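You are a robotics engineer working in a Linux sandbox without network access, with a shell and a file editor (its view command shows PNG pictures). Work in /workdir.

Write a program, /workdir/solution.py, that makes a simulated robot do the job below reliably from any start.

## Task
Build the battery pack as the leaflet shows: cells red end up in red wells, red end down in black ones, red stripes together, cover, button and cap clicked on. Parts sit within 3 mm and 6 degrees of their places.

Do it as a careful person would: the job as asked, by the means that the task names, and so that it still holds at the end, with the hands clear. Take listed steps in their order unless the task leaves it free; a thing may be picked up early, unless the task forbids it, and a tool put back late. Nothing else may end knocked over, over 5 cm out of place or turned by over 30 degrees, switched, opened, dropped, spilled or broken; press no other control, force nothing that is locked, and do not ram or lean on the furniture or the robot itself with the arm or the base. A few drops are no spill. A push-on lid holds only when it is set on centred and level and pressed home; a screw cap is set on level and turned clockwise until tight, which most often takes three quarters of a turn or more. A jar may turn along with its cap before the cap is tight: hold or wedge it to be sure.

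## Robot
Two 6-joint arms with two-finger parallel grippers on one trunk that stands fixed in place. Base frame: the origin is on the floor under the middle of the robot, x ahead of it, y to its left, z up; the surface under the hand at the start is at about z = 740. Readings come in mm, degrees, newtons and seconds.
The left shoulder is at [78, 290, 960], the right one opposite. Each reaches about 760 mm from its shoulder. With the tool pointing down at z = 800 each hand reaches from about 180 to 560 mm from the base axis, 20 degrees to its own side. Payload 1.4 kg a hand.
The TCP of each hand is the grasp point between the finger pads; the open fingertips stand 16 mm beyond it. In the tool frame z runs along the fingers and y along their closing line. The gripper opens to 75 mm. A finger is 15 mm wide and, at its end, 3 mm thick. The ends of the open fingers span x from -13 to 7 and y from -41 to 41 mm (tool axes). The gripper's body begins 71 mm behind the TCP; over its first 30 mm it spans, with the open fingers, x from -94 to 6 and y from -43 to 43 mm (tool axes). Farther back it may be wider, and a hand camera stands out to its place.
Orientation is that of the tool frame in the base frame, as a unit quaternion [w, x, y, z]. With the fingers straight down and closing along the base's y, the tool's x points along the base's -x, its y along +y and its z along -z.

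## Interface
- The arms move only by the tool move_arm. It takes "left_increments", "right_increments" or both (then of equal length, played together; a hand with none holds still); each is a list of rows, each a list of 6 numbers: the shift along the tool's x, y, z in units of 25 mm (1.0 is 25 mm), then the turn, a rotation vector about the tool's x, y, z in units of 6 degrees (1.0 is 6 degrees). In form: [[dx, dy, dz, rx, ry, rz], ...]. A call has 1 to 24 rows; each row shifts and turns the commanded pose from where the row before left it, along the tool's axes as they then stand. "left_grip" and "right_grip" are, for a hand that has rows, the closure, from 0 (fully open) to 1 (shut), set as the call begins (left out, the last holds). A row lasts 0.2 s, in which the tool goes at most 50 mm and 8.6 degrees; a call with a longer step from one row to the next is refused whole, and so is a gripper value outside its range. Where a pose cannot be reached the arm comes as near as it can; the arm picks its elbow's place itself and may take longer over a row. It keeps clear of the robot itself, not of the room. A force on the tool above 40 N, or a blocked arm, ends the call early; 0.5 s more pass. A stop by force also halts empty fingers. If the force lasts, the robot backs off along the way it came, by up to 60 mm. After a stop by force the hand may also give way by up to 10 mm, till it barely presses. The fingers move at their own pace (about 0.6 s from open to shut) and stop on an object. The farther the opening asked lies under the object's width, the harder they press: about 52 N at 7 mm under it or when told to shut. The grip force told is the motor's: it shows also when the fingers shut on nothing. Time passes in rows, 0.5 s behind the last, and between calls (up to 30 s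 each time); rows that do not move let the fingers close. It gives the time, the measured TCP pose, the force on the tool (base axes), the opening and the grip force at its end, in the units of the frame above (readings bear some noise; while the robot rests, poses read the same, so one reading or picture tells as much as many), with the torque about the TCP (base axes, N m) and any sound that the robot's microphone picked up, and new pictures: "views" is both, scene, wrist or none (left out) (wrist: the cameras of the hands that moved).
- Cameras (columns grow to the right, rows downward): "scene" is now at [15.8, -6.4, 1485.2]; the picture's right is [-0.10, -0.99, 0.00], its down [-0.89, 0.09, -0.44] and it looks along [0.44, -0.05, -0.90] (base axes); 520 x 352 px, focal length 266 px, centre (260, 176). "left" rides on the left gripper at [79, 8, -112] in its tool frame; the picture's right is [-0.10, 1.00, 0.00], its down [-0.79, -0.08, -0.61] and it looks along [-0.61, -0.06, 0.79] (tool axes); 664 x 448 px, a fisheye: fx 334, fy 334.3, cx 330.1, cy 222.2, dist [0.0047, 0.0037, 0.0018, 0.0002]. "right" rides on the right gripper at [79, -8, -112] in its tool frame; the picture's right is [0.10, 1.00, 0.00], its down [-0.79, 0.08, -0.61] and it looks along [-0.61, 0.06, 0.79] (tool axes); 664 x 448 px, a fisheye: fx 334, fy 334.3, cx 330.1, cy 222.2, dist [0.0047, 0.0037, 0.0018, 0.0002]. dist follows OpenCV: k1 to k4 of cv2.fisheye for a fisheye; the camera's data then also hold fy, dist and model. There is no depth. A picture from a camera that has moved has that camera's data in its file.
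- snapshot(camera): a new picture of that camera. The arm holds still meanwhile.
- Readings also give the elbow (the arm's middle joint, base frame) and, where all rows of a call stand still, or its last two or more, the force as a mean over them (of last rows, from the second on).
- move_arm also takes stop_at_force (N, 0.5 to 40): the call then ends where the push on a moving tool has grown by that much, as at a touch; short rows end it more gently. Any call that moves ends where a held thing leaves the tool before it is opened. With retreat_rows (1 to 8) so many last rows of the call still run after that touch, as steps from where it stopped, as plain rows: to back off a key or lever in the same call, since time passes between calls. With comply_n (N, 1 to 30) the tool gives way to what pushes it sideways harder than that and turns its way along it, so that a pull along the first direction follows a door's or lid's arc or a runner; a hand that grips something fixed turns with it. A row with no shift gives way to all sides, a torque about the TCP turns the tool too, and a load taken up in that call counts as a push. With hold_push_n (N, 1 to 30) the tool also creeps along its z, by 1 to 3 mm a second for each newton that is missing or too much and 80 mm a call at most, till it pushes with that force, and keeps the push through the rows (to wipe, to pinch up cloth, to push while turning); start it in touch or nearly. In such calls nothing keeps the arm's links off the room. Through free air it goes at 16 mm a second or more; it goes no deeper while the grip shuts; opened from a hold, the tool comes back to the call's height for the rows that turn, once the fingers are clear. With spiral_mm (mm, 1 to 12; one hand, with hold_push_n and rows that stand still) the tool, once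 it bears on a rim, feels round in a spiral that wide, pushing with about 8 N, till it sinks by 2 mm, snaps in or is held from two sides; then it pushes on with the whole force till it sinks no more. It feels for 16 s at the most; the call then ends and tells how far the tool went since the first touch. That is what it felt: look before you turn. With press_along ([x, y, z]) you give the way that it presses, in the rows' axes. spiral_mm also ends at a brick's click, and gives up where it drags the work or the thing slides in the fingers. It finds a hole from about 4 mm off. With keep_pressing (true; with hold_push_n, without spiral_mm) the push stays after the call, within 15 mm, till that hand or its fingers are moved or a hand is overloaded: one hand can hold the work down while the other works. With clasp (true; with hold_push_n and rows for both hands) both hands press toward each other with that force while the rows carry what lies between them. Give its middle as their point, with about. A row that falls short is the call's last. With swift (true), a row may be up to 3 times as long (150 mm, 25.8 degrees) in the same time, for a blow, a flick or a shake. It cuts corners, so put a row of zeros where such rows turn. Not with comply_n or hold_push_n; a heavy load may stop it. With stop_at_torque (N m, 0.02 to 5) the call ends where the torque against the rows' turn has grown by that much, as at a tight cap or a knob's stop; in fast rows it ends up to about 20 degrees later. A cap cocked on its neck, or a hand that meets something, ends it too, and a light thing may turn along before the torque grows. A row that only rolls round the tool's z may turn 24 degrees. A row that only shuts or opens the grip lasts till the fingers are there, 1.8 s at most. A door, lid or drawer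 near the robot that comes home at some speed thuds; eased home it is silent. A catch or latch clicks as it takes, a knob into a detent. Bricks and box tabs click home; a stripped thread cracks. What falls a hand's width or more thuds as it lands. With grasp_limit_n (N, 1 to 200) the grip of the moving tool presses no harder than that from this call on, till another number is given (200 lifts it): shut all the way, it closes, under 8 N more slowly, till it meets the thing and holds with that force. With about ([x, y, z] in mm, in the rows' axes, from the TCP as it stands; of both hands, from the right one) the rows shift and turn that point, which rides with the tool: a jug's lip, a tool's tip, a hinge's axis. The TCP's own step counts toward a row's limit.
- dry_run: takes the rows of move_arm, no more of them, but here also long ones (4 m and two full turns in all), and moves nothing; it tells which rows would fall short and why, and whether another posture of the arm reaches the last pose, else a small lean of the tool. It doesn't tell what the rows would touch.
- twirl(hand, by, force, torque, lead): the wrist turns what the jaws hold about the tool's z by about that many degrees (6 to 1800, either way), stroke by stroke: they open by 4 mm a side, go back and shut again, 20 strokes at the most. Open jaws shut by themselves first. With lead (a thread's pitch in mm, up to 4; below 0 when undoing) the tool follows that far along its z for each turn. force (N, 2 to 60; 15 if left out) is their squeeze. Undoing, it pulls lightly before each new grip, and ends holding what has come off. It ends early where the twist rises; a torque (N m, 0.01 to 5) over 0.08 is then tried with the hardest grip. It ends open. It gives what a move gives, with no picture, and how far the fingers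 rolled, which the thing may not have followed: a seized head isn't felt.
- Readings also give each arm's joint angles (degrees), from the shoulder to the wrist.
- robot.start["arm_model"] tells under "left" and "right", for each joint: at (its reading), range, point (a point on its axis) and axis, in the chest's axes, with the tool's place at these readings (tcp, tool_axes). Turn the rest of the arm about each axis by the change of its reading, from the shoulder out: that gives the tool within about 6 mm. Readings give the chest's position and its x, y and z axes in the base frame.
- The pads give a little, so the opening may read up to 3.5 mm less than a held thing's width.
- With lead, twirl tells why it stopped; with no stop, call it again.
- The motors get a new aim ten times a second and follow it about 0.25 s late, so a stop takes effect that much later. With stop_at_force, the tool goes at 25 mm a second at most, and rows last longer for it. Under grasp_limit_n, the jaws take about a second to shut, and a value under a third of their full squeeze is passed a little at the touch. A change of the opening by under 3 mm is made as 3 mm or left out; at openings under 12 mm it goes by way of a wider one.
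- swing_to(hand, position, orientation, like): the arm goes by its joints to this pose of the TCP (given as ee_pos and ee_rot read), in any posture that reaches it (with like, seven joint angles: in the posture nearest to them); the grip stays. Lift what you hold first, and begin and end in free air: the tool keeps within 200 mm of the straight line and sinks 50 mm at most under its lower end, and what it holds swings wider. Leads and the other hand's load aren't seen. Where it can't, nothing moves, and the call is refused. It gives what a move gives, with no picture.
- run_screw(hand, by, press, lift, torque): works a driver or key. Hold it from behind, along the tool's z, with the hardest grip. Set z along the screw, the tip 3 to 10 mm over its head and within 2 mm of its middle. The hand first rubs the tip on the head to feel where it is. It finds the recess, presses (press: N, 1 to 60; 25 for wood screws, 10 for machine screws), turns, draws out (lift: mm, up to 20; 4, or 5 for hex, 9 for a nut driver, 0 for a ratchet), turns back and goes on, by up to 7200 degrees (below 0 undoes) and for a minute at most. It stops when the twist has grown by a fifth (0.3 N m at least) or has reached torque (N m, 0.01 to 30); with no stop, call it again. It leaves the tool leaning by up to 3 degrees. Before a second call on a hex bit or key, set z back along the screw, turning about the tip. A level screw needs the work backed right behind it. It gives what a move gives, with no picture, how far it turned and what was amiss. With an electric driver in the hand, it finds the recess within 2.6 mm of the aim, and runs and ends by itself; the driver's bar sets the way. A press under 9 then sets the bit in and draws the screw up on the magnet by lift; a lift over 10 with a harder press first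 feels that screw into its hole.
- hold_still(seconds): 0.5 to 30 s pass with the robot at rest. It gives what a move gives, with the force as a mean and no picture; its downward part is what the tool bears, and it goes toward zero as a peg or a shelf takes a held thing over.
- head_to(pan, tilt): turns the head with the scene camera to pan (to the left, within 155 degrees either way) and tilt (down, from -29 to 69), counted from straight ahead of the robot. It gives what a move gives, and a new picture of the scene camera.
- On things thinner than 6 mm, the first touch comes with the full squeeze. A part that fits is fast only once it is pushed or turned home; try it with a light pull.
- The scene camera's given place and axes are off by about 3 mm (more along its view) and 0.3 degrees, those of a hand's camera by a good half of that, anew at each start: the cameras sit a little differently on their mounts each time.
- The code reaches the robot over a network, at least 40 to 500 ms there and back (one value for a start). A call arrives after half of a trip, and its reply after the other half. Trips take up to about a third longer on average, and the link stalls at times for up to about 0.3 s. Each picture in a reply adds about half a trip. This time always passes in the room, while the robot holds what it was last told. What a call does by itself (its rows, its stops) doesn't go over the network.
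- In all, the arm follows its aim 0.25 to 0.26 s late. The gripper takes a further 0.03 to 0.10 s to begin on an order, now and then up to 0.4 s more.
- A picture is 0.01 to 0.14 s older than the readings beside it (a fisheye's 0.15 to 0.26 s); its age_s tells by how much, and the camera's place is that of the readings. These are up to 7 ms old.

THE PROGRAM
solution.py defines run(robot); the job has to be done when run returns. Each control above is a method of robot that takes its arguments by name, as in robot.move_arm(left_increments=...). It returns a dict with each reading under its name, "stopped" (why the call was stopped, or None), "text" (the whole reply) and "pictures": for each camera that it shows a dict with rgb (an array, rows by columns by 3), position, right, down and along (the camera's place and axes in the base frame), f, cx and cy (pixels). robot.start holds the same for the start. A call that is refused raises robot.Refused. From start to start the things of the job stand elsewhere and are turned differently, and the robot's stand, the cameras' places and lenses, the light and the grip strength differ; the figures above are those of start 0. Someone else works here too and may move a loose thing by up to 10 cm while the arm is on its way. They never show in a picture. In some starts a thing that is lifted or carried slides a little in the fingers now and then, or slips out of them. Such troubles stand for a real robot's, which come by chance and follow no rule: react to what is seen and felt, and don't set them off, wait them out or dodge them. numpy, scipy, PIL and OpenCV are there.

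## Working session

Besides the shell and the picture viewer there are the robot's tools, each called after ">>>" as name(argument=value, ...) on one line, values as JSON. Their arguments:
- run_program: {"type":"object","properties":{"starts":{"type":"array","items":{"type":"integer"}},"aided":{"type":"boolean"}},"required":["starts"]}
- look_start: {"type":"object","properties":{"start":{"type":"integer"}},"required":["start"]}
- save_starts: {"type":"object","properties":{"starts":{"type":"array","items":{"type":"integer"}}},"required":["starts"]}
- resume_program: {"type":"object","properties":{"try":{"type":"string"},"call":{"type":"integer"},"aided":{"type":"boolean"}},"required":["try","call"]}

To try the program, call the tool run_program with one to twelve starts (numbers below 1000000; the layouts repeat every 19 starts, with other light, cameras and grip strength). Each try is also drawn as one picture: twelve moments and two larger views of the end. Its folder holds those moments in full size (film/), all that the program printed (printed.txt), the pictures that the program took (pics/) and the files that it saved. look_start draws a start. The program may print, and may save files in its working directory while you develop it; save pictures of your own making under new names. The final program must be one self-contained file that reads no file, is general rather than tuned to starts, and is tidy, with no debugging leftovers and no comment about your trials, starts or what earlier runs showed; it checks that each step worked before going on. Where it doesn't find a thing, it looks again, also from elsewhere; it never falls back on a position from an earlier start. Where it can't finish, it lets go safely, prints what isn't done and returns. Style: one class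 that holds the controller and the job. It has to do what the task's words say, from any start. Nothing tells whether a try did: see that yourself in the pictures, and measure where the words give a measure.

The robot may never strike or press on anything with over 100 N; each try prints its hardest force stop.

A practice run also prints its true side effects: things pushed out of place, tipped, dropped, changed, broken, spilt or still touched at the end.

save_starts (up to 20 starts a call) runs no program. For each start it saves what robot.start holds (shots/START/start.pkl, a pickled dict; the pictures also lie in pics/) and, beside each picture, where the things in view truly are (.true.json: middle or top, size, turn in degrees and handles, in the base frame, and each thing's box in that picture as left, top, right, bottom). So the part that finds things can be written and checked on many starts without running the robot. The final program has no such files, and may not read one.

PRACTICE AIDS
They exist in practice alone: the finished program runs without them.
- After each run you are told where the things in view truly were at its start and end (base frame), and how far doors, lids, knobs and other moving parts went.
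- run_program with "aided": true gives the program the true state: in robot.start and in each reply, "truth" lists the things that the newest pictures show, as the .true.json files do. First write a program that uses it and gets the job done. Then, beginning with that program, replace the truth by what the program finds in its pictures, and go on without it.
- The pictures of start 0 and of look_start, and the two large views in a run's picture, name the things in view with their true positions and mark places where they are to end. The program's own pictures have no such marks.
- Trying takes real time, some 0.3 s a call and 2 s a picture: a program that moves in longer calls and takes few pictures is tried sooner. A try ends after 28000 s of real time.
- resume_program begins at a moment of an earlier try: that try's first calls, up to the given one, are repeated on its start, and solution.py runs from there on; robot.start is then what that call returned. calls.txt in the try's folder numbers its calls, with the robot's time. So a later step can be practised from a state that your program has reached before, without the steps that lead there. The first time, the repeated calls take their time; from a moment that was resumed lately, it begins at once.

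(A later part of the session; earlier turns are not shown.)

```bash
cd /workdir && cat src/h_plan.py
```

```text
# ---------------------------------------------------------------- ways to hold the parts

TIP = FINGER_SECTIONS[0][0]
FRONT_CORNER = shift(-FINGER_SECTIONS[0][1], 0, -TIP)  # the tool, seen from the fingertips' corner on the camera's side
LEANS = range(-45, 46, 15)
BACK_OFF = 50  # the fingers come and go in a straight line from this far back
THIN, SKEWS = 3, np.array([0, 16, -16, 32, -32])  # the jaws may meet a thin wall askew: it turns as they shut


def grip(T, width, cost, gap):
    """A grasp; held is the tool's pose in the part. A part that rests with `up` on top is met at another pose, and rocks."""
    return Record(held=T, met=T, rocked=T, up=np.zeros(3), width=width, opening=min(width + gap, 75), cost=cost)


def pinches(site, width, bite, leans=LEANS, cost=0.0, gap=14):
    """Grasps that close along the site's y and come down its z, or lean; the tips end `bite` below the site."""
    grasps = []
    for lean in leans:
        beyond = (bite - 6 * abs(np.sin(np.radians(lean)))) / np.cos(np.radians(lean)) if abs(lean) < 40 else bite - 2.5
        grasps += [grip(site @ turn("y", lean) @ POINTING_DOWN @ turn("z", flip) @ shift(z=beyond - TIP),
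                        width, cost + (lean / 30) ** 2, gap) for flip in (0, 180)]
    return grasps


def all_round(middle, long, width, high, bite, cost=1.0):
    """Grasps across the width of a box, at its sides and its corners."""
    grasps = []
    for quarter, (a, b) in enumerate([(long, high), (high, long)] * 2):
        x, z, side = max(a / 2 - bite, 0), max(b / 2 - bite, 0), middle @ turn("y", 90 * quarter)
        grasps += pinches(side @ shift(z=z), width, bite, (-30, 0, 30), cost)
        grasps += pinches(side @ shift(x, 0, z) @ turn("y", 45), width, bite / 1.4, (-10, 0, 10), cost + 1)
    return grasps


def all_ways(middle, size, bite):
    """Grasps of a box across each of its widths that the jaws can span."""
    axes = ((turn("z", 90), (1, 0, 2)), (np.eye(4), (0, 1, 2)), (turn("x", 90), (0, 2, 1)))
    return [grasp for frame, order in axes if size[order[1]] < 62
            for grasp in all_round(middle @ frame, *np.take(size, order), bite)]


def edge_pinches(long, width, thick, cost, frame=np.eye(4)):
    """Grasps of a plate that lies upside down: across its width, from its middle to either end."""
    ends = [frame @ turn("z", side) @ shift(long / 2 - inset, 0, thick / 2) @ turn("y", 180 - lean) for side in (0, 180)
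            for lean, inset in ((0, long / 2), (15, long / 3), (15, 7), (35, 6), (52, 5), (68, 5), (85, 6))]
    return [grasp for end in ends for grasp in pinches(end, width, 3, (0,), cost)]


def rocking_pinches(rim, width, bite, leans, heel, cost):
    """Pinches of a level wall at its rim by a hand that slants down to it. As the jaws shut, the part rocks up on its heel."""
    grasps = []
    for slant in (15, 30):
        span = (width + bite * np.sin(np.radians(slant))) / np.cos(np.radians(slant))
        for grasp in pinches(rim @ shift(z=-bite / 2), width, bite / 2, leans, cost + slant / 30, span - width + 11):
            local, grasp.up = inv(rim) @ grasp.held @ shift(3.5), rim[:3, 1]
            grasp.met = rim @ shift(y=-width / 2) @ turn("x", -slant) @ shift(y=span / 2) @ local
            grasp.held = rim @ local @ shift(z=0.1 * slant)
            grasp.rocked = rim @ pose(heel) @ turn("x", -slant) @ inv(rim @ pose(heel)) @ grasp.held
            grasps += [grasp] * int(local[2, 0] < 0.01)
    return grasps


def lying_cover_grasps():
    """On its side the cover is too wide for the jaws. They take a wall at the open end, or what lies beside the window."""
    grasps = []
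    for side in (np.eye(4), turn("z", 180)):
        ends = [(x, 2, 26, 1, *spot) for x in (59, -59) for spot in ((20, -14, 11.7), (30, -5, 15), (45, 5, 18))]
        ends += [(-42.75 * side[0, 0], 34.5, 16, -1, *spot) for spot in ((25, -7, 75.5), (35, -5, 70.5), (45, 0, 68))]
        for x, width, gap, inward, lean, y, z in ends:
            corner = side @ shift(x, y, z) @ turn("x", 90 - inward * lean) @ turn("z", 90 * inward)
            grasps.append(grip(corner @ FRONT_CORNER, width, 1.5, gap))
        grasps += rocking_pinches(side @ shift(-11 * side[0, 0], 21.5, 81), 14, 8, (-30, -15, 0, 15, 30), (0, -50, -81), 1)
        grasps += rocking_pinches(side @ shift(0, 27.5, 0) @ turn("y", 180), 2, 14, (-40, -20, 0, 20, 40), (0, -56, -81), 2)
    return grasps


def well_pinches():
    """Grasps of the cradle with one finger in a middle well, as deep as it fits, and the other outside an end or a side."""
    grasps, in_well = [], shift(0, 12, 21)
    for lean, depth, ahead, cost in ((0, 4.2, 7.9, 20), (10, 6, 6.6, 5), (20, 6.6, 5, 4), (30, 6.6, 3.4, 5)):
        fingers = shift(-ahead, 0, 24.6 - depth) @ turn("y", -lean) @ POINTING_DOWN @ FRONT_CORNER
        grasps += [grip(shift(31.3, y) @ turn("z", side) @ fingers, 49.7, cost, 11)
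                   for y in (-PITCH / 2, PITCH / 2) for side in (-90, 90)]
        for side in (0, 180):
            for slant in (0, 10, 20):
                grasp = grip(shift(y=20) @ turn("z", side) @ fingers, 9, cost + 1 + slant / 4, 7 + slant / 5)
                grasp.up, grasp.met = UP, in_well @ turn("x", -slant) @ inv(in_well) @ grasp.held
                grasp.rocked = grasp.met
                grasps.append(grasp)
    return grasps


def describe(part, name, symmetry, grasps, usual=(), odd=(), tipping=(), lookalikes=()):
    """Adds what the finder and the planner know of a part.

    It rests upright, in the usual other ways, or in odd ones; let go in a tipping pose, it falls upright.
    """
    part.name, part.grasps, part.turns = name, grasps, turn("z", np.arange(symmetry) * 360 / symmetry)
    part.rests, part.odd_rests, part.tipping = [np.eye(4), *usual], list(odd), list(tipping)
    part.lookalikes = [np.eye(4), *lookalikes]
    part.skews = SKEWS[:1 + 4 * any(grasp.width < THIN for grasp in grasps)]


FLIPPED, SIDES, ENDS = turn("x", 180), turn("x", np.array([90, -90])), turn("y", np.array([90, -90]))
describe(CRADLE, "cradle", 2, [g for x in (0, -21.5, 21.5) for g in pinches(shift(x, 0, 19.5), 48, 5, cost=abs(x) / 40)]
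         + well_pinches() + all_ways(shift(z=12.3), (112, 48, 24.6), 6), odd=(FLIPPED, SIDES[0], ENDS[0]))
describe(CELL, "cell", 24, [g for end in (shift(z=59.5), shift(z=5.5) @ FLIPPED) for g in pinches(end, 18, 5.5, range(0, 31, 15))]
         + [g for end in (shift(z=57), shift(z=8) @ FLIPPED) for g in pinches(end, 18, 4.5, (45, 55))]
         + pinches(shift(z=32.5) @ ENDS[0], 18, 4.5, (-30, -15, 0, 15, 30), 1)
         + pinches(shift(z=32.5) @ SIDES[0], 65, 4.5, (0,), 3), usual=(FLIPPED, SIDES[0]))
describe(CARRIER, "contact carrier", 1, [g for x in (0, 22) for g in pinches(shift(x, 0, 6.5), 47.6, 4, cost=x / 40)]
         + [g for x, y in PINS for s in (1, -1) for a in range(0, 180, 30)
            for g in pinches(shift(x, s * y, 20.5) @ turn("z", a), 5.2, 5, (-30, 0, 30), 5)]
         + all_round(shift(z=5.3), 112, 47.6, 10.7, 4.5), odd=(FLIPPED, *SIDES, *ENDS))
for bar, bar_name, on_end in ((NARROW_BAR, "narrow bus bar", 95.7), (WIDE_BAR, "wide bus bar", 135)):
    describe(bar, bar_name, 2, pinches(shift(z=8), 1.2, 4.5) + edge_pinches(*np.ptp(bar.corners, axis=0)[:2], 0.6, 12)
             + edge_pinches(*np.ptp(bar.corners, axis=0)[1::-1], 0.6, 12, turn("z", 90)),
             odd=(turn("x", 147), turn("y", on_end)), tipping=[turn(axis, angle) for axis in "xy" for angle in (35, 50, 62)],
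             lookalikes=[turn("z", 90)] * (bar is WIDE_BAR))
describe(CIRCUIT, "circuit board", 1, [g for a in (0, 90) for g in pinches(shift(-11, 0, 11.5) @ turn("z", a), 25.3, 5.5)]
         + edge_pinches(111.8, 48.9, 1.2, 12), odd=(FLIPPED, turn("y", 164)), tipping=turn("y", np.array([-70, -55, 55, 70])))
describe(COVER, "cover", 1, [g for x in (0, -25, 25) for g in pinches(shift(x, 0, 68), 57, 10, cost=abs(x) / 40, gap=18)]
         + all_round(shift(z=40.5), 120, 57, 81, 13) + lying_cover_grasps(), usual=SIDES, odd=(FLIPPED, *ENDS),
         lookalikes=[shift(z=81) @ FLIPPED])
describe(BUTTON, "button", 2, pinches(shift(z=11.5), 23.9, 4) + pinches(shift(z=11.5) @ turn("z", 90), 16.1, 4)
         + all_ways(shift(z=7.7), (16.1, 23.9, 15.5), 4), odd=(SIDES[0], ENDS[0]))
describe(CAP, "cap", 4, pinches(shift(z=9), 34, 3.7) + all_ways(shift(z=6.3), (34, 34, 12.7), 4), odd=(SIDES[0],))


def seat(part, base, x=0.0, y=0.0, z=0.0, rise=15.0, drop=0.0, aside=0.0, press=None, flipped=False):
    """A part's place in the pack and what it sits on.

    The seat's mouth lies `rise` above that place, and the part is let go `drop` above it. It comes down to the
    mouth `aside` along the pack, clear of the posts. A part that clicks on is pressed at the point `press`.
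    """
    return Record(part=part, base=base, place=shift(x, y, z + 65 * flipped) @ turn("x", 180 * flipped), rise=rise, drop=drop,
                  aside=aside, press=press)


TRAY_SEAT = seat(TRAY, None)
SEATS = [seat(CRADLE, TRAY, z=2.9, rise=11.3),
         *(seat(CELL, CRADLE, x, y, 4.8, rise=22.7, drop=13, flipped=not red) for x, y, red in WELLS),
         seat(CARRIER, CRADLE, z=61.6, rise=8.2),
         *(seat(bar, CARRIER, x, z=72.3, rise=2.6, aside=aside)
           for bar, (x, _), aside in zip((NARROW_BAR, WIDE_BAR, WIDE_BAR), POCKETS, (-4, 4, -4))),
         seat(CIRCUIT, CARRIER, z=86.3, rise=4),
         seat(COVER, TRAY, z=15.2, rise=76, press=(14, 0, 81)),
         seat(BUTTON, COVER, 42.4, z=97.2, rise=5, press=(0, 0, 15.5)),
         seat(CAP, COVER, -11, z=96.7, rise=10, press=(0, 0, 12.7))]


# ---------------------------------------------------------------- choosing hands, grasps and stops

STOP_COST, TIP_COST = 7.0, 25.0
SNUG = 8.0  # how far the jaws open beyond a part where room is scarce
LIFT, HOVER = 25.0, 14.0  # how far a part is lifted from its rest, and held over the mouth of its seat


def free_spots(bench, things, radius, count=12):
    """Well spread places on the board with most room round them."""
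    half = np.divide(BOARD_SIZE, 2) - 0.75 * radius - 8
    grid = np.stack(np.meshgrid(np.arange(-half[0], half[0], 12), np.arange(-half[1], half[1], 12)), -1).reshape(-1, 2)
    points = apply(bench, np.c_[grid + BOARD_MIDDLE, np.zeros(len(grid))])
    others = [t for t in things if t.model not in FLOORS]
    room = distance_to(points + 10 * UP, others, radius + 60) - radius
    room -= np.maximum(0, abs(points[:, 1]) - 250) / 4 + abs(points[:, 0] - 370) / 30
    spots = []
    while len(spots) < count and room.max() > -0.3 * radius - 5:
        spots.append(points[room.argmax()])
        room[length(points - spots[-1]) < 60] = -np.inf
    return spots


def resting_places(shape, spots):
    """The ways to set a part down at some spots, how unwelcome each is, and whether the part tips upright there."""
    places, costs, tips = [], [], []
    for k, rest in enumerate(shape.rests + shape.odd_rests + shape.tipping):
        corners = apply(rest, shape.corners)
        low, size = corners.min(0), np.ptp(corners, axis=0)
        upright = abs(rest[2, 2]) > 0.99
        for yaw in range(0, 360 // len(shape.turns) if upright else 360, 20):
            places += [pose(spot) @ turn("z", yaw) @ pose(-low - size * (0.5, 0.5, 0)) @ rest for spot in spots]
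            costs += [0.5 * size[2] / size[:2].min() + 2 * (k >= len(shape.rests)) + 6 * (shape is CELL and not upright)] * len(spots)
            tips += [k >= len(shape.rests + shape.odd_rests)] * len(spots)
    return np.reshape(places, (-1, 4, 4)), np.array(costs), np.array(tips, bool)


def posture_cost(hand, calibration, tools, opening, rise):
    """How awkward it is to come to tool poses in a straight line, and to rise from them; infinite out of reach."""
    stages = np.stack([tools, tools @ shift(z=-BACK_OFF), pose(np.multiply.outer(rise, UP)) @ tools])
    q = joints_for(hand, inv(shoulder_error(hand, calibration)) @ stages) - calibration[6:12]
    left, room = range_left(q).min(0), np.full(len(tools), -np.inf)
    fine = left > 3
    room[fine] = body_room(hand, readings_for(hand, calibration, stages[:, fine]), np.broadcast_to(opening, len(tools))[fine]).min(0)
    stretched = 12 * np.exp((27 - q[..., 2].min(0)) / 5)
    cost = 3 * np.exp(-left / 5) + stretched + ((q[0, :, 4] - 90) / 45) ** 2 + (q[0, :, 5] / 110) ** 2
    return np.where(room > -8, cost + 8 * np.exp(-room.clip(-8) / 7), np.inf)


def crowding_cost(tools, opening, things, least):
    """How near the open hand comes to things on its straight way to tool poses; infinite where it would touch."""
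    floor = [t for t in things if t.model in FLOORS]
    stages, cloud = tools[:, None] @ shift(z=-np.array([0, 15, BACK_OFF])), hand_cloud(opening)
    room = clearance(stages, cloud, [t for t in things if t.model not in (*FLOORS, TRUNK)], 14).min(1)
    floor_room = clearance(tools, cloud, floor, 14)
    blind = clearance(tools, SIGHT_LINE, [t for t in things if t.model is TRUNK], 14) < 0
    cost = 8 * np.exp(-(room - least) / 3) + 2 * np.exp(-floor_room / 2) + 4 * blind
    return np.where((room > least) & (floor_room > 0), cost, np.inf)


def barred_cost(hand, tools, barred):
    """Tool poses near those that have failed are shunned."""
    return 6.0 * sum(1.0 * (length(twist_between(tools, tool) / [15, 15, 15, 12, 12, 12]) < 1)
                     for name, tool in barred if name == hand and len(tools)) ** 2


def askew(tools, skew):
    """Tool poses turned about the upright line through the fingertips."""
    tips = tools @ shift(z=TIP - 3)
    return moved(tips, np.multiply.outer(skew, np.eye(6)[5])) @ shift(z=3 - TIP)


def stages(grasp, rest, skew=0):
    """The tool's poses at a resting part, with the jaws open and with them shut."""
    rocks = rest[2, :3] @ grasp.up > 0.7
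    return askew(rest @ np.array([grasp.met, grasp.rocked] if rocks else [grasp.held] * 2), skew)


def plan_moves(part, goal, things, bench, calibrations, barred, lift=LIFT, cramped=False):
    """The cheapest chain of moves that brings a loose part to its seat, or None.

    Each move names a hand, a grasp and the part's pose as it is taken and as it is let go; between two moves the
    part rests on the board. Costs for each place (0 the start, 1 the seat, then the stops), way round, hand and
    grasp are spread by value iteration, and the room at a place is only checked once a chain uses it. barred lists
    tool poses that have failed. A cramped part is taken with as little room as the fingers have at a seat.
    """
    shape, grasps = part.model, part.model.grasps
    held, met, up, own, openings = (np.array([getattr(g, name) for g in grasps])
                                    for name in ("held", "met", "up", "cost", "opening"))
    thin = np.array([g.width < THIN and g.met is g.held for g in grasps])
    turns, skews = np.tile(shape.turns, (len(shape.skews), 1, 1)), shape.skews.repeat(len(shape.turns))
    stops, stop_costs, tips = resting_places(shape, free_spots(bench, things, np.hypot(*shape.high[:2])))
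    start = part.pose @ turn("z", (shape is CELL) * heading(part.pose[2]))
    places = np.vstack([[start, goal.pose], stops])
    rises = np.r_[lift, goal.rise + HOVER, np.full(len(stops), LIFT)]
    costs = np.full((len(places), len(turns), 2, len(grasps)), np.inf)
    outline = np.array([[apply(T, hand_cloud(g.opening)[OUTLINE, :3]) for g, T in zip(grasps, some)] for some in (held, met)])
    checked = np.zeros((len(places), len(grasps)), bool)

    def tools_at(place, way, grasp):
        rests = places[place] @ turns[way]
        rocks = ((rests[:, 2, :3] * up[grasp]).sum(-1) > 0.7) & (place != 1)
        return askew(rests @ np.where(rocks[:, None, None], met[grasp], held[grasp]), skews[way])

    def weigh(some):
        ups = (places[some, None] @ turns)[..., 2, :]
        lowest = (np.einsum("ptc,kgnc->kptgn", ups[..., :3], outline) - hand_cloud(0)[OUTLINE, 3]).min(-1).max(0) + ups[..., 3:]
        place, way, grasp = np.nonzero((lowest > bench[2, 3] - BOARD_HEIGHT * (some < 2)[:, None, None])
                                       & ((skews == 0)[:, None] | (some == 0)[:, None, None] & thin))
        tools = tools_at(some[place], way, grasp)
        for h, hand in enumerate(HANDS):
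            cost = posture_cost(hand, calibrations[hand], tools, openings[grasp], rises[some[place]])
            cost += own[grasp] / 2 + abs(skews[way]) / 8 + barred_cost(hand, tools, barred)
            costs[some[place], way, h, grasp] = cost

    def leeway(place, grasp):
        snug = place == 1 or place == 0 and cramped and grasp.met is grasp.held
        return (grasp.width + SNUG, -1.5) if snug else (grasp.opening, 1.5)

    def check(place, grasp):
        ways, checked[place, grasp] = np.flatnonzero(np.isfinite(costs[place, :, :, grasp]).any(1)), True
        if len(ways):
            tools = tools_at(place, ways, grasp)
            opening, least = leeway(place, grasps[grasp])
            poses = tools @ inv(held[grasp]) if place == 0 else places[place]
            room = clearance(poses, part_cloud(shape, np.eye(4)), [t for t in things if t.model not in FLOORS])
            touches = room < (10 if place > 1 else np.where(skews[ways] == 0, -np.inf, 3))
            costs[place, ways, :, grasp] += np.where(touches, np.inf, crowding_cost(tools, opening, things, least))[:, None]

    def cheapest():
        best, to_go, chains = costs.min(1), np.r_[np.inf, 0, np.where(tips & (start[2, 2] < 0.3), TIP_COST + stop_costs, np.inf)], []
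        for _ in range(4):
            holding = best + to_go[:, None, None]
            taking = (best + holding.min(0)).reshape(len(places), -1)
            chains.append((holding.argmin(0), taking.argmin(1), taking[0].min()))
            to_go = np.r_[np.inf, np.inf, np.where(tips, np.inf, taking[2:].min(1) + STOP_COST + stop_costs)]
        count = int(np.argmin([total for _, _, total in chains]))
        place, chain = 0, []
        for target, choice, _ in chains[count::-1]:
            h, grasp = divmod(choice[place], len(grasps))
            chain.append((place, target[h, grasp], h, grasp))
            place = target[h, grasp]
        return chain, chains[count][2]

    weigh(np.arange(2))
    with_stops = False
    while True:
        chain, total = cheapest()
        fresh = {(place, grasp) for *ends, _, grasp in chain for place in ends if not checked[place, grasp]}
        if np.isfinite(total) and fresh:
            for entry in fresh:
                check(*entry)
        elif total > STOP_COST + 3 and len(stops) and not with_stops:
            with_stops = True
            for some in np.array_split(np.arange(2, len(places)), 1 + costs.size // 30000):
                weigh(some)
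        else:
            break
    moves = []
    for first, last, h, grasp in chain if np.isfinite(total) else ():
        taken, left = costs[[first, last], :, h, grasp].argmin(1)
        moves.append(Record(hand=HANDS[h], grasp=grasps[grasp], seats=last == 1, cost=total, skew=skews[taken],
                            opening=leeway(first, grasps[grasp])[0], lift=rises[first],
                            taken=places[first] @ turns[taken], left=places[last] @ turns[left]))
    return moves or None


def plan_touch(point, things, calibrations, barred):
    """The hand, its tool's pose and the cost of bringing the shut fingertips down on a point."""
    yaw, lean, slant = (a.ravel() for a in np.meshgrid(np.arange(0, 360, 30), (0, 15, 30, 45), (0, -20, 20)))
    tools = pose(point) @ turn("z", yaw) @ turn("x", slant) @ turn("y", -lean) @ POINTING_DOWN @ shift(3) @ FRONT_CORNER
    costs = ((lean - 15) / 20) ** 2 + (slant / 15) ** 2 + crowding_cost(tools, 0, things, 1.5)
    costs = costs + [posture_cost(hand, calibrations[hand], tools, 0, np.full(len(tools), LIFT)) + barred_cost(hand, tools, barred)
                     for hand in HANDS]
    h, k = np.unravel_index(costs.argmin(), costs.shape)
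    return Record(hand=HANDS[h], tool=tools[k], cost=costs[h, k])
```

```bash
cd /workdir && cat src/g_paths.py src/e_arm.py; cat dev/log.py dev/full.py dev/sab.py; cat build.sh
```

```text
# ---------------------------------------------------------------- room to move

def finger_cloud():
    """Balls (x, y, z, radius) that cover the finger at +y when the jaws are shut."""
    sections, balls = np.array(FINGER_SECTIONS), []
    for z in (16, 12, 8, 3, -3, -11, -20, -30, -40, -50, -62):
        front, back, thick = (np.interp(-z, -sections[:, 0], sections[:, k]) for k in (1, 2, 3))
        back = min(back, 2 - 0.98 * (16 - z))
        gap = 4 + (16 - z) / 10
        balls += [(x, y, z, (16 - z) / 30) for x in np.linspace(back, front, int((front - back) / gap) + 2)
                  for y in np.linspace(0, thick, int(thick / 12) + 2)]
    return np.array(balls)


FINGER_CLOUD = finger_cloud()
PALM_CLOUD = np.array([(x, y, z, 12) for x in np.linspace(-85, -2, 7) for y in np.linspace(-45, 45, 7) for z in (-73, -92)]
                      + [(x, 0, -140, 18) for x in range(0, 81, 16)]
                      + [(86, y, -121, 32) for y in (-8, 8)]
                      + [(-44, 0, -125, 42), (-44, 0, -170, 48), (-44, 0, -230, 70)], float)
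SIGHT_LINE = np.linspace((79, 0, -140, 0), (0, 0, 15, 0), 30)  # from the camera, as it draws near, to the fingertips
BODY_BALLS = ((88, 6, 0, -125, 26), (6, 4, 1, 10, 15), (-10, -2, 1, -20, 34), (-2, 16, 1, -55, 26),
              (-87, 19, 1, -58, 22), (-51, 10, 1, -51, 31))  # x, y, whether it moves with the jaws, z, radius


def hand_cloud(opening):
    one = FINGER_CLOUD + (0, opening / 2, 0, 0)
    return np.vstack([one, one * (1, -1, 1, 1), PALM_CLOUD])


OUTLINE = ConvexHull(hand_cloud(40)[:, :3] + np.outer(hand_cloud(40)[:, 3], (0, 0, 1))).vertices


def part_cloud(shape, T):
    """Points on a part's edges, for a part that lies at T in the tool frame."""
    points = shape.points[~shape.hollow]
    points = points[np.unique(np.round(points / 7), axis=0, return_index=True)[1]]
    return np.c_[apply(T, points), np.zeros(len(points))]


def distance_to(points, things, most, filled=True):
    """How far points are from the nearest of the things, up to a limit; their hollows may count as filled."""
    gap, low, high = np.full(len(points), float(most)), points.min(0), points.max(0)
    for t in things:
        middle = apply(t.pose, t.model.middle)
        if length(middle - middle.clip(low, high)) > t.model.radius + most:
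            continue
        local = apply(inv(t.pose), points)
        near = np.flatnonzero(((local > t.model.low - most) & (local < t.model.high + most)).all(1))
        for solid in t.model.solids if len(near) else ():
            if not solid.painted:
                outside, *in_holes = ((local[near] @ s.normals.T - s.offsets).max(1) for s in (solid, *solid.holes * (not filled)))
                gap[near] = np.minimum(gap[near], np.max([outside, *np.negative(in_holes)], 0))
    return gap


def clearance(tools, cloud, things, most=40):
    """The room that is left round a cloud of balls, for each of the tool poses."""
    points, gap = apply(tools, cloud[:, :3]), np.empty(np.shape(tools)[:-2] + (len(cloud),))
    for group in (cloud[:, 3] <= 12, cloud[:, 3] > 12):
        if group.any():
            some = points[..., group, :]
            gap[..., group] = distance_to(some.reshape(-1, 3), things, most + cloud[group, 3].max()).reshape(some.shape[:-1])
    return np.minimum((gap - cloud[:, 3]).min(-1), most)


def body_room(hand, q, opening):
    """How far the hand is from where the robot would stop it short of its shelf or of the arm's foot."""
    tool, room = tool_at(hand, q), np.inf
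    for x, y, with_jaws, z, radius in BODY_BALLS:
        for side in (-1, 1):
            ball = tool[..., :3, 3] + tool[..., :3, :3] @ (x, 0, z) + side * np.asarray(y + with_jaws * opening / 2)[..., None] * tool[..., :3, 1]
            shelf = length(np.maximum(abs(ball) - (150, 421, 853), 0))
            foot = length(ball[..., :2] - (59, 300 * SIDE[hand])) - 50
            room = np.minimum(room, np.minimum(shelf, foot) - radius)
    return room


def travelled(tools):
    """The way covered along tool poses; a turn counts as the way of the hand's far corners."""
    twist = twist_between(tools[:-1], tools[1:])
    return np.r_[0, np.cumsum(np.maximum(length(twist[:, :3]), 5.0 * length(twist[:, 3:])) + 1e-6)]


def resampled(values, at, places):
    return np.stack([np.interp(places, at, column) for column in values.T], -1)


def raised(hand, calibration, q, height):
    """Joint angles along a lift by this height: out from under the shelf, and in toward the shoulder where the reach ends."""
    T, way = true_tool(hand, calibration, q), [q]
    inward = unit((np.multiply(SHOULDER, (1, SIDE[hand], 1)) - T[:3, 3]) * (1, 1, 0))
    for up in np.linspace(0, height, int(np.ceil(height / 15)) + 1)[1:]:
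        out = np.clip(220 - T[0, 3], 0, up) * (T[2, 3] < 860 and abs(T[1, 3]) < 480)
        options = readings_for(hand, calibration, pose((out, 0, up) + np.outer(np.arange(0, 160, 4), inward)) @ T)
        fine = np.flatnonzero(range_left(options) > min(2, range_left(q)) - 0.01)
        way += [options[fine[0]]] if len(fine) else []
    return way


def swing(hand, first, last, opening):
    """Joint angles from first to last, with the arm reaching out on the way where the hand would meet the robot."""
    bulge = np.outer(np.sqrt(1 - np.linspace(-1, 1, 16) ** 2), (0, 1, -1, 0, 0, 0))
    ways = np.linspace(first, last, 16) + np.multiply.outer((0, 8, 16, 24, 32), bulge)
    room = np.where(range_left(ways[:, 1:-1]) > 0, body_room(hand, ways[:, 1:-1], opening), -np.inf)
    return ways[np.minimum(room - 15, 0).sum(1).argmax()]


def find_path(hand, calibration, start, goal, cloud, opening, things, lowest, margin=20):
    """Joint angles from start to goal, up, over and down again, as low as leaves room; with the room left."""
    def room_at(q):
        return np.minimum(clearance(true_tool(hand, calibration, q), cloud, things), body_room(hand, q, opening) + margin - 8)

    ends = true_tool(hand, calibration, np.array([start, goal]))
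    lows, at_ends = apply(ends, cloud[:, :3])[..., 2].min(1), room_at(np.array([start, goal]))
    lowest = np.clip(lowest, lows.min(), lows.min() + length(ends[1, :2, 3] - ends[0, :2, 3]) / 2)
    best = None
    for level in lowest + np.r_[0, 20:260:25]:
        first, last = (raised(hand, calibration, q, max(0, level - low)) for q, low in zip((start, goal), lows))
        corners = np.array(first[:-1] + list(swing(hand, first[-1], last[-1], opening)) + last[-2::-1])
        way = travelled(true_tool(hand, calibration, corners))
        places = np.linspace(0, way[-1], int(way[-1] / 9) + 3)
        path = resampled(corners, way, places)
        room = room_at(path)
        under_way = np.maximum([places - max(way[len(first) - 1] - 12, 0), min(way[-len(last)] + 12, way[-1]) - places], 0)
        wanted = np.minimum(margin, (at_ends[:, None] - 1.5 + 0.4 * under_way).min(0))
        found = Record(joints=path, way=places, room=room, lack=(wanted - room).max())
        best = found if best is None or found.lack < best.lack - 1 else best
        if found.lack <= 0:
            break
    return best


def paced(path, fastest=40.0):
    """One set of joint angles for each row: slow at the ends and where room is scarce."""
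    step = np.clip(1.2 * path.room, 9, fastest)
    step[[0, -1]] = 7
    step = np.sqrt((step ** 2 + 22 * abs(path.way[:, None] - path.way)).min(1))
    rows = np.r_[0, np.cumsum(np.diff(path.way) * 2 / (step[1:] + step[:-1]))]
    return resampled(path.joints, rows, np.linspace(0, rows[-1], int(np.ceil(rows[-1])) + 1)[1:])


def viewpoints(hand, mount, point, distance):
    """Tool poses from which the hand's camera sees a point clear of the fingers, with their awkwardness."""
    yaw, lean = (a.ravel() for a in np.meshgrid(np.arange(-100, 101, 20), np.arange(-20, 51, 10)))
    outward = heading(point - np.multiply(SHOULDER, (1, SIDE[hand], 1)))
    seen_at = mount[:3, 3] + distance * np.array([-np.sin(np.radians(16)), 0, np.cos(np.radians(16))])
    tools = pose(point) @ turn("z", outward / 2 + yaw) @ turn("y", -lean) @ POINTING_DOWN @ pose(-seen_at)
    return tools, (yaw / 40) ** 2 + ((lean + 5) / 20) ** 2


# ---------------------------------------------------------------- the arms

HANDS = ("left", "right")
SIDE = {"left": 1, "right": -1}
JOINT_RANGE = np.array([[-148, 173], [-88, 118], [24, 175], [-88, 88], [2, 178], [-118, 118]], float)
STIFFNESS = np.array([80.0, 80, 80, 10, 10, 10])  # N m for each radian by which a joint trails its command
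FRICTION = np.array([0.17, 0.42, 0.3, 0.3, 0.18, 0.22])  # degrees by which a moving joint trails
LINK_LOADS = ((1.3, (0, 0, 132)), (1.0, (-30, 0, 122)), (0.45, (0, 0, 37)), (0.35, (0, 0, 25)), (0.7, (9, 0, 76)))
SHOULDER, UPPER_ARM, FOREARM, WRIST, TOOL_OFFSET = (60, 300, 960), 264, (-60, 0, 245), 74, (44, 0, 166)
POINTING_DOWN = turn("y", 180)

# What a calibration holds: a twist of the shoulder, joint offsets, the sag of joints 2 to 5 for each N m,
# and a twist of the tool; with the values and the sigmas that are assumed before anything is measured.
UNCALIBRATED = np.r_[0, 0, -4, 0, -1, 0, np.zeros(6), 0.1, 0.1, 0.5, 0.5, np.zeros(6)]
CALIBRATION_SIGMA = np.r_[10, 5, 5, 0.5, 0.8, 0.1, [1.6] * 6, 0.08, 0.08, 0.4, 0.4, [0.6] * 3, [0.15] * 3]


def joint_frames(hand, q):
    """The frames of the six joints and of the tool."""
    s, q = SIDE[hand], np.moveaxis(np.asarray(q, float), -1, 0)
    links = (pose(np.multiply(SHOULDER, (1, s, 1))) @ turn("z", -s * q[0]), shift(20) @ turn("y", q[1]),
             shift(z=UPPER_ARM) @ turn("y", q[2]), pose(FOREARM) @ turn("y", q[3]),
             shift(z=WRIST) @ turn("x", -s * (q[4] - 90)), turn("z", -s * q[5]), pose(TOOL_OFFSET))
    frames = [links[0]]
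    for link in links[1:]:
        frames.append(frames[-1] @ link)
    return frames


def tool_at(hand, q):
    return joint_frames(hand, q)[-1]


def joints_for(hand, T):
    """The joint angles that put the tool at T; beyond the reach the elbow's angle falls out of its range."""
    s, R = SIDE[hand], T[..., :3, :3]
    w = T[..., :3, 3] - R @ TOOL_OFFSET - np.multiply(SHOULDER, (1, s, 1))
    swivel = heading(w)
    M = turn("z", -swivel)[..., :3, :3] @ R
    pitch = np.arctan2(M[..., 0, 2], M[..., 2, 2]) % (2 * np.pi)
    r, z = length(w[..., :2]) - 20 - WRIST * np.sin(pitch), w[..., 2] - WRIST * np.cos(pitch)
    fore = np.hypot(FOREARM[0], FOREARM[2])
    bend = np.arccos(np.clip((r * r + z * z - UPPER_ARM ** 2 - fore ** 2) / (2 * UPPER_ARM * fore), -1, 1))
    lift = np.arctan2(r, z) - np.arctan2(fore * np.sin(bend), UPPER_ARM + fore * np.cos(bend))
    elbow = bend + np.arctan2(-FOREARM[0], FOREARM[2])
    return np.degrees(np.stack([np.radians(-s * swivel), lift, elbow, pitch - lift - elbow,
                                np.pi / 2 + s * np.arcsin(np.clip(M[..., 1, 2], -1, 1)),
                                -s * np.arctan2(M[..., 1, 0], M[..., 1, 1])], -1))


def range_left(q):
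    return np.minimum(q - JOINT_RANGE[:, 0], JOINT_RANGE[:, 1] - q).min(-1)


def torques(hand, frames, point, force, joints=6):
    """What a force at a point asks of the first so many joints."""
    axes = zip((2, 1, 1, 1, 0, 2), (-SIDE[hand], 1, 1, 1, -SIDE[hand], -SIDE[hand]))
    return np.stack([(j < joints) * sign * (np.cross(point - F[..., :3, 3], force) * F[..., :3, axis]).sum(-1) / 1000
                     for j, (F, (axis, sign)) in enumerate(zip(frames, axes))], -1)


def joint_error(hand, calibration, true_q):
    frames = joint_frames(hand, true_q)
    load = sum(torques(hand, frames, apply(frames[j], centre), -9.81 * mass * UP, j + 1)
               for j, (mass, centre) in enumerate(LINK_LOADS, 1))
    return calibration[6:12] + np.r_[0, calibration[12:16], 0] * load


def shoulder_error(hand, calibration):
    shoulder = pose(np.multiply(SHOULDER, (1, SIDE[hand], 1)))
    return moved(shoulder, calibration[:6]) @ inv(shoulder)


def true_tool(hand, calibration, q):
    """Where the tool truly is when the joints read q."""
    true_q = q + joint_error(hand, calibration, q + joint_error(hand, calibration, q))
    return shoulder_error(hand, calibration) @ tool_at(hand, true_q) @ moved(np.eye(4), calibration[16:])


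def readings_for(hand, calibration, T):
    """What the joints read when the tool truly is at T."""
    true_q = joints_for(hand, inv(shoulder_error(hand, calibration)) @ T @ inv(moved(np.eye(4), calibration[16:])))
    return true_q - joint_error(hand, calibration, true_q)


def calibrate(hand, calibration, sightings, mount):
    """Fits a calibration to the camera poses that pictures gave. Returns it and its covariance."""
    prior = np.diag(CALIBRATION_SIGMA ** -2.0)
    q, seen, weight = (np.array([getattr(s, name) for s in sightings]) for name in ("q", "camera", "weight"))
    for _ in range(2):
        here = true_tool(hand, calibration, q) @ mount
        J, miss = camera_motion(hand, calibration, q, mount), twist_between(here, seen)
        surprise = np.einsum("ni,nij,nj->n", miss, weight, miss)
        weighted = np.swapaxes(J, 1, 2) @ weight / np.maximum(1, surprise / max(20, 3 * np.median(surprise)))[:, None, None]
        cov = np.linalg.inv(prior + (weighted @ J).sum(0))
        calibration = calibration + cov @ (np.einsum("nij,nj->i", weighted, miss) + prior @ (UNCALIBRATED - calibration))
    return calibration, cov


def camera_motion(hand, calibration, q, mount):
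    """How the camera's pose changes with each number of the calibration."""
    here = true_tool(hand, calibration, q) @ mount
    return np.stack([twist_between(here, true_tool(hand, calibration + 0.01 * e, q) @ mount) / 0.01
                     for e in np.eye(len(calibration))], -1)




# ======== development harness ========
import pickle as _pk, time as _tm, traceback as _tb, io as _io, glob as _gl, os as _os
np.set_printoptions(suppress=True,precision=1,linewidth=220)
_MODELS={k:v for k,v in list(globals().items()) if isinstance(v,Record) and hasattr(v,'solids')}
_MODELS.update({'F%d'%k:v for k,v in FINGERS.items()}); _MODELS['TRAY_SEAT']=TRAY_SEAT
_MODELS.update({'S%d'%k:v for k,v in enumerate(SEATS)})
_NAME={id(v):k for k,v in _MODELS.items()}
class _P(_pk.Pickler):
    def persistent_id(s,o): return _NAME.get(id(o)) if isinstance(o,Record) else None
    def reducer_override(s,o): return (__import__('types').SimpleNamespace,(),vars(o)) if isinstance(o,Record) else NotImplemented
class _U(_pk.Unpickler):
    def persistent_load(s,k): return _MODELS[k]
    def find_class(s,m,n): return Record if n=='SimpleNamespace' else super().find_class(m,n)
def _dump(o,f,mode='wb'):
    with open(f,mode) as h: _P(h).dump(o)
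class _Robot:
    def __init__(s,r,n=0): s.r,s.n,s.start,s.Refused,s.last,s.truth=r,n,r.start,r.Refused,r.start,{}
    def __getattr__(s,name):
        def f(**k):
            out=getattr(s.r,name)(**k); s.n+=1
            if 'clock' in out: s.last=out
            if out.get('stopped'): _log('STOPPED',name,out['stopped'],'|',repr(out['text'][:200]))
            if 'out of reach' in out.get('text',''): _log('STOP SHORT',[l for l in out['text'].split(chr(10)) if 'out of reach' in l])
            if out.get('heard'): _log('SOUND',out['heard'])
            if 'truth' in out: s.truth=out['truth']
            return out
        return f
_LOG=None; _R=None
def _log(*a):
    print('%d %.0fs'%(_R.n,_R.last['clock']),*a,file=_LOG,flush=True)
def _instrument(b):
    G=globals(); fits=[]; last=[None]; pres=[np.nan]
    def wrap(name,after=None,before=None):
        if not hasattr(b,name): return
        f=getattr(b,name)
        def g(*a,**k):
            c=before(*a,**k) if before else None
            r=f(*a,**k)
            if after: after(r,c,*a,**k)
            return r
        setattr(b,name,g)
    def spy(name,then):
        f=G[name]
        def g(*a,**k):
            r=f(*a,**k); then(r,*a); return r
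        G[name]=g
    spy('find_camera',lambda r,*a:fits.append(r)); spy('fit_things',lambda r,*a:last.__setitem__(0,r)); spy('presence',lambda r,*a:pres.__setitem__(0,r))
    def said(s,*a): Exception.__init__(s,*a); _log('SETBACK',*a)
    Setback.__init__=said; Stuck.__init__=said
    def snap(view,tag,things):
        _dump(dict(n=view.n,hand=view.hand,tag=tag,view=Record(**{**vars(view),'rgb':int(view.rgb[::7,::7].sum())}),things=[thing(t.model,t.pose) for t in things],truth=_R.truth),'looks.pkl','ab')
    def look_after(v,c,hand):
        v.n,v.hand=_R.n,hand; arm=b.arms[hand]; f=fits[-1]; msg=''
        if arm.held: msg='held %.2f %s%s'%(last[0].support,twist_between(inv(arm.held.grasp.held),arm.held.in_tool),' SLID' if arm.held.gripped is arm.held.in_tool else '')
        _log('  look',hand[0],'%.2f/%d'%(f.support,f.count),'jump',twist_between(c[0],b.tool(hand))[:3],msg); snap(v,'look',b.things())
    look=b.look
    def guarded(hand):
        pic=b.reading['pictures'].get(hand); T=b.tool(hand); held=b.arms[hand].held
        try: return look(hand)
        except Setback:
            if pic:
                v=make_view(pic,T@b.arms[hand].mount); v.n,v.hand,v.blockers,v.gain=_R.n,hand,hand_things(T,b.opening(hand))+[thing(held.model,T@held.in_tool)],b.arms[hand].gain; snap(v,'lost',b.things())
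            raise
    b.look=guarded
    wrap('look',look_after,lambda hand:(b.tool(hand),_tm.process_time()))
    def refit_after(r,c,part,views,cov,*a):
        view=views[-1]
        _log('  refit',_NAME[id(part.model)],'%.2f/%d/%.2f'%(last[0].support,last[0].count,pres[0]),twist_between(c@pose(part.model.middle),last[0].pose@pose(part.model.middle)),'' if r else 'NOT SHOWN')
        snap(view,'refit',b.things(part)+[thing(part.model,last[0].pose)])
    wrap('refit',refit_after,lambda part,*a:part.pose)
    def force(hand): return np.array(b.reading[hand+'_ft_force']).round().astype(int)
    wrap('glide',lambda r,c,hand,*tools,**k:_log('  glide miss',twist_between(tools[-1],b.tool(hand))[:3],'F',force(hand)))
    wrap('push',lambda r,c,hand,f,*a,**k:_log('  push %.0f N moved'%length(f).max(),twist_between(c,b.tool(hand)),'F',force(hand)) if length(f).max()>0 else None,lambda hand,*a,**k:b.tool(hand))
    def lower_after(r,c,hand,seat,*a):
        T=b.tool(hand)@b.arms[hand].held.in_tool; _log(' lower',r,'height %.1f'%b.height_over(hand,seat),'off',apply(inv(b.pack[0].pose),apply(T,seat.part.middle))[:2]-apply(seat.place,seat.part.middle)[:2])
    wrap('lower',lower_after)
    def play_after(r,c,commands,*a,**k):
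        for h,q in commands.items(): _dump(dict(n=_R.n,hand=h,q0=c[h],rows=q,q1=b.joints(h),held=b.arms[h].held is not None),'plays.pkl','ab')
    wrap('play',play_after,lambda commands,*a,**k:{h:b.joints(h) for h in commands})
    wrap('set_jaws',lambda r,c,hand,o:_log('  jaws %.1f -> %.1f, %.0f N'%(o,b.reading[hand+'_width'],b.reading[hand+'_finger_force'])))
    wrap('travel',lambda r,c,hand,*a,**k:_log('  TRAVEL FAILED',hand) if not r else None)
    wrap('take',None,lambda part,m:_log('TAKE',part.model.name,m.hand,'grasp',part.model.grasps.index(m.grasp),'w',m.grasp.width,'skew',m.skew,'seats',m.seats,'cost %.1f'%m.cost,apply(inv(b.bench.pose),part.pose[:3,3])))
    wrap('set_down',None,lambda hand,left:_log('SET DOWN',apply(inv(b.bench.pose),left[:3,3]),left[2,:3]))
    spy('ribbing',lambda r,*a:_log('   ribs %.1f'%r) if r==r else None)
    wrap('find_top',lambda r,c,part:_log('TOP',part.pose[:3,2]))
    wrap('press_on',None,lambda part:_log('PRESS ON'))
    def sits_after(r,c,part,view):
        m=pose(part.model.middle); _log(' sits',r,twist_between(b.place_of(part.seat)@part.way_round@m,part.pose@m),'pack',np.array([presence(t,view,b.things(t)) for t in b.pack])*100//1)
    wrap('sits',sits_after)
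    wrap('insert',None,lambda seat,m:_log('INSERT',SEATS.index(seat)))
    wrap('search',lambda r,c,*a:_log('search: missing',[m.name for m in b.missing()],'cpu %.0f'%(_tm.process_time()-c)),lambda *a:_tm.process_time())
    def save(seat):
        _dump(dict(n=_R.n,**{k:v for k,v in vars(b).items() if not callable(v) and k not in ('robot','reading','survey')}),'state%d.pkl'%SEATS.index(seat))
        _log('== seat',SEATS.index(seat),seat.part.name)
    wrap('install',None,save); install=b.install
    def traced(seat):
        try: install(seat)
        except Stuck: raise
        except Exception: _log('Error',_tb.format_exc()); raise
    b.install=traced
def _begin(robot,state=None):
    global _LOG,_R
    _LOG=open('log.txt','w'); S=_U(open(state,'rb')).load() if state else None
    _R=_Robot(robot,S.pop('n') if S else 0)
    if S:
        b=PackBuilder.__new__(PackBuilder); b.robot,b.reading=_R,robot.start; b.unclicked=None; b.survey=[]; vars(b).update(S); [vars(a).setdefault('bias',np.zeros(3)) for a in b.arms.values()]
    else: b=PackBuilder(_R)
    _instrument(b); return b
def _report(b):
    _log('END with',len(b.pack)-1,'parts, cpu %.0f'%_tm.process_time()); print('END with',len(b.pack)-1)
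def run(robot):
    b=_begin(robot)
    try: b.build()
    except Exception: _log(_tb.format_exc()); print(_tb.format_exc()[-600:])
    _report(b)
def _sabotage(b,robot):
    rng=np.random.default_rng(int(abs(robot.start['left_ee_pos'][0])*10+abs(robot.start['right_ee_pos'][1])*1000))
    todo={int(rng.integers(1,5)),int(rng.integers(5,11)),*(int(k) for k in rng.choice([0,11,12,13,15,16,17,18],3,replace=False))}
    _log('SETB drops at',sorted(todo)); follow=b.follow; work_in=b.work_in
    def dropping(hand,joints,*a,**k):
        b.follow=follow; n=int(rng.integers(3,9)); follow(hand,joints[:n]); w=b.opening(hand)
        _log('SETB DROP at',apply(inv(b.bench.pose)@b.tool(hand)@b.arms[hand].held.in_tool,b.arms[hand].held.model.middle))
        b.set_jaws(hand,w+12); b.lose(hand)
    def work(hand,seat,*a):
        if SEATS.index(seat) in todo: todo.remove(SEATS.index(seat)); b.follow=dropping
        try: return work_in(hand,seat,*a)
        finally: b.follow=follow
    b.work_in=work
def run(robot):
    b=_begin(robot); _sabotage(b,robot)
    try: b.build()
    except Exception: _log(_tb.format_exc()); print(_tb.format_exc()[-600:])
    _report(b)
#!/bin/bash
# usage: build.sh [dev files...]  -> solution.py
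cd /workdir; cat src/*.py "$@" > solution.py; python -m py_compile solution.py && wc -l solution.py
```

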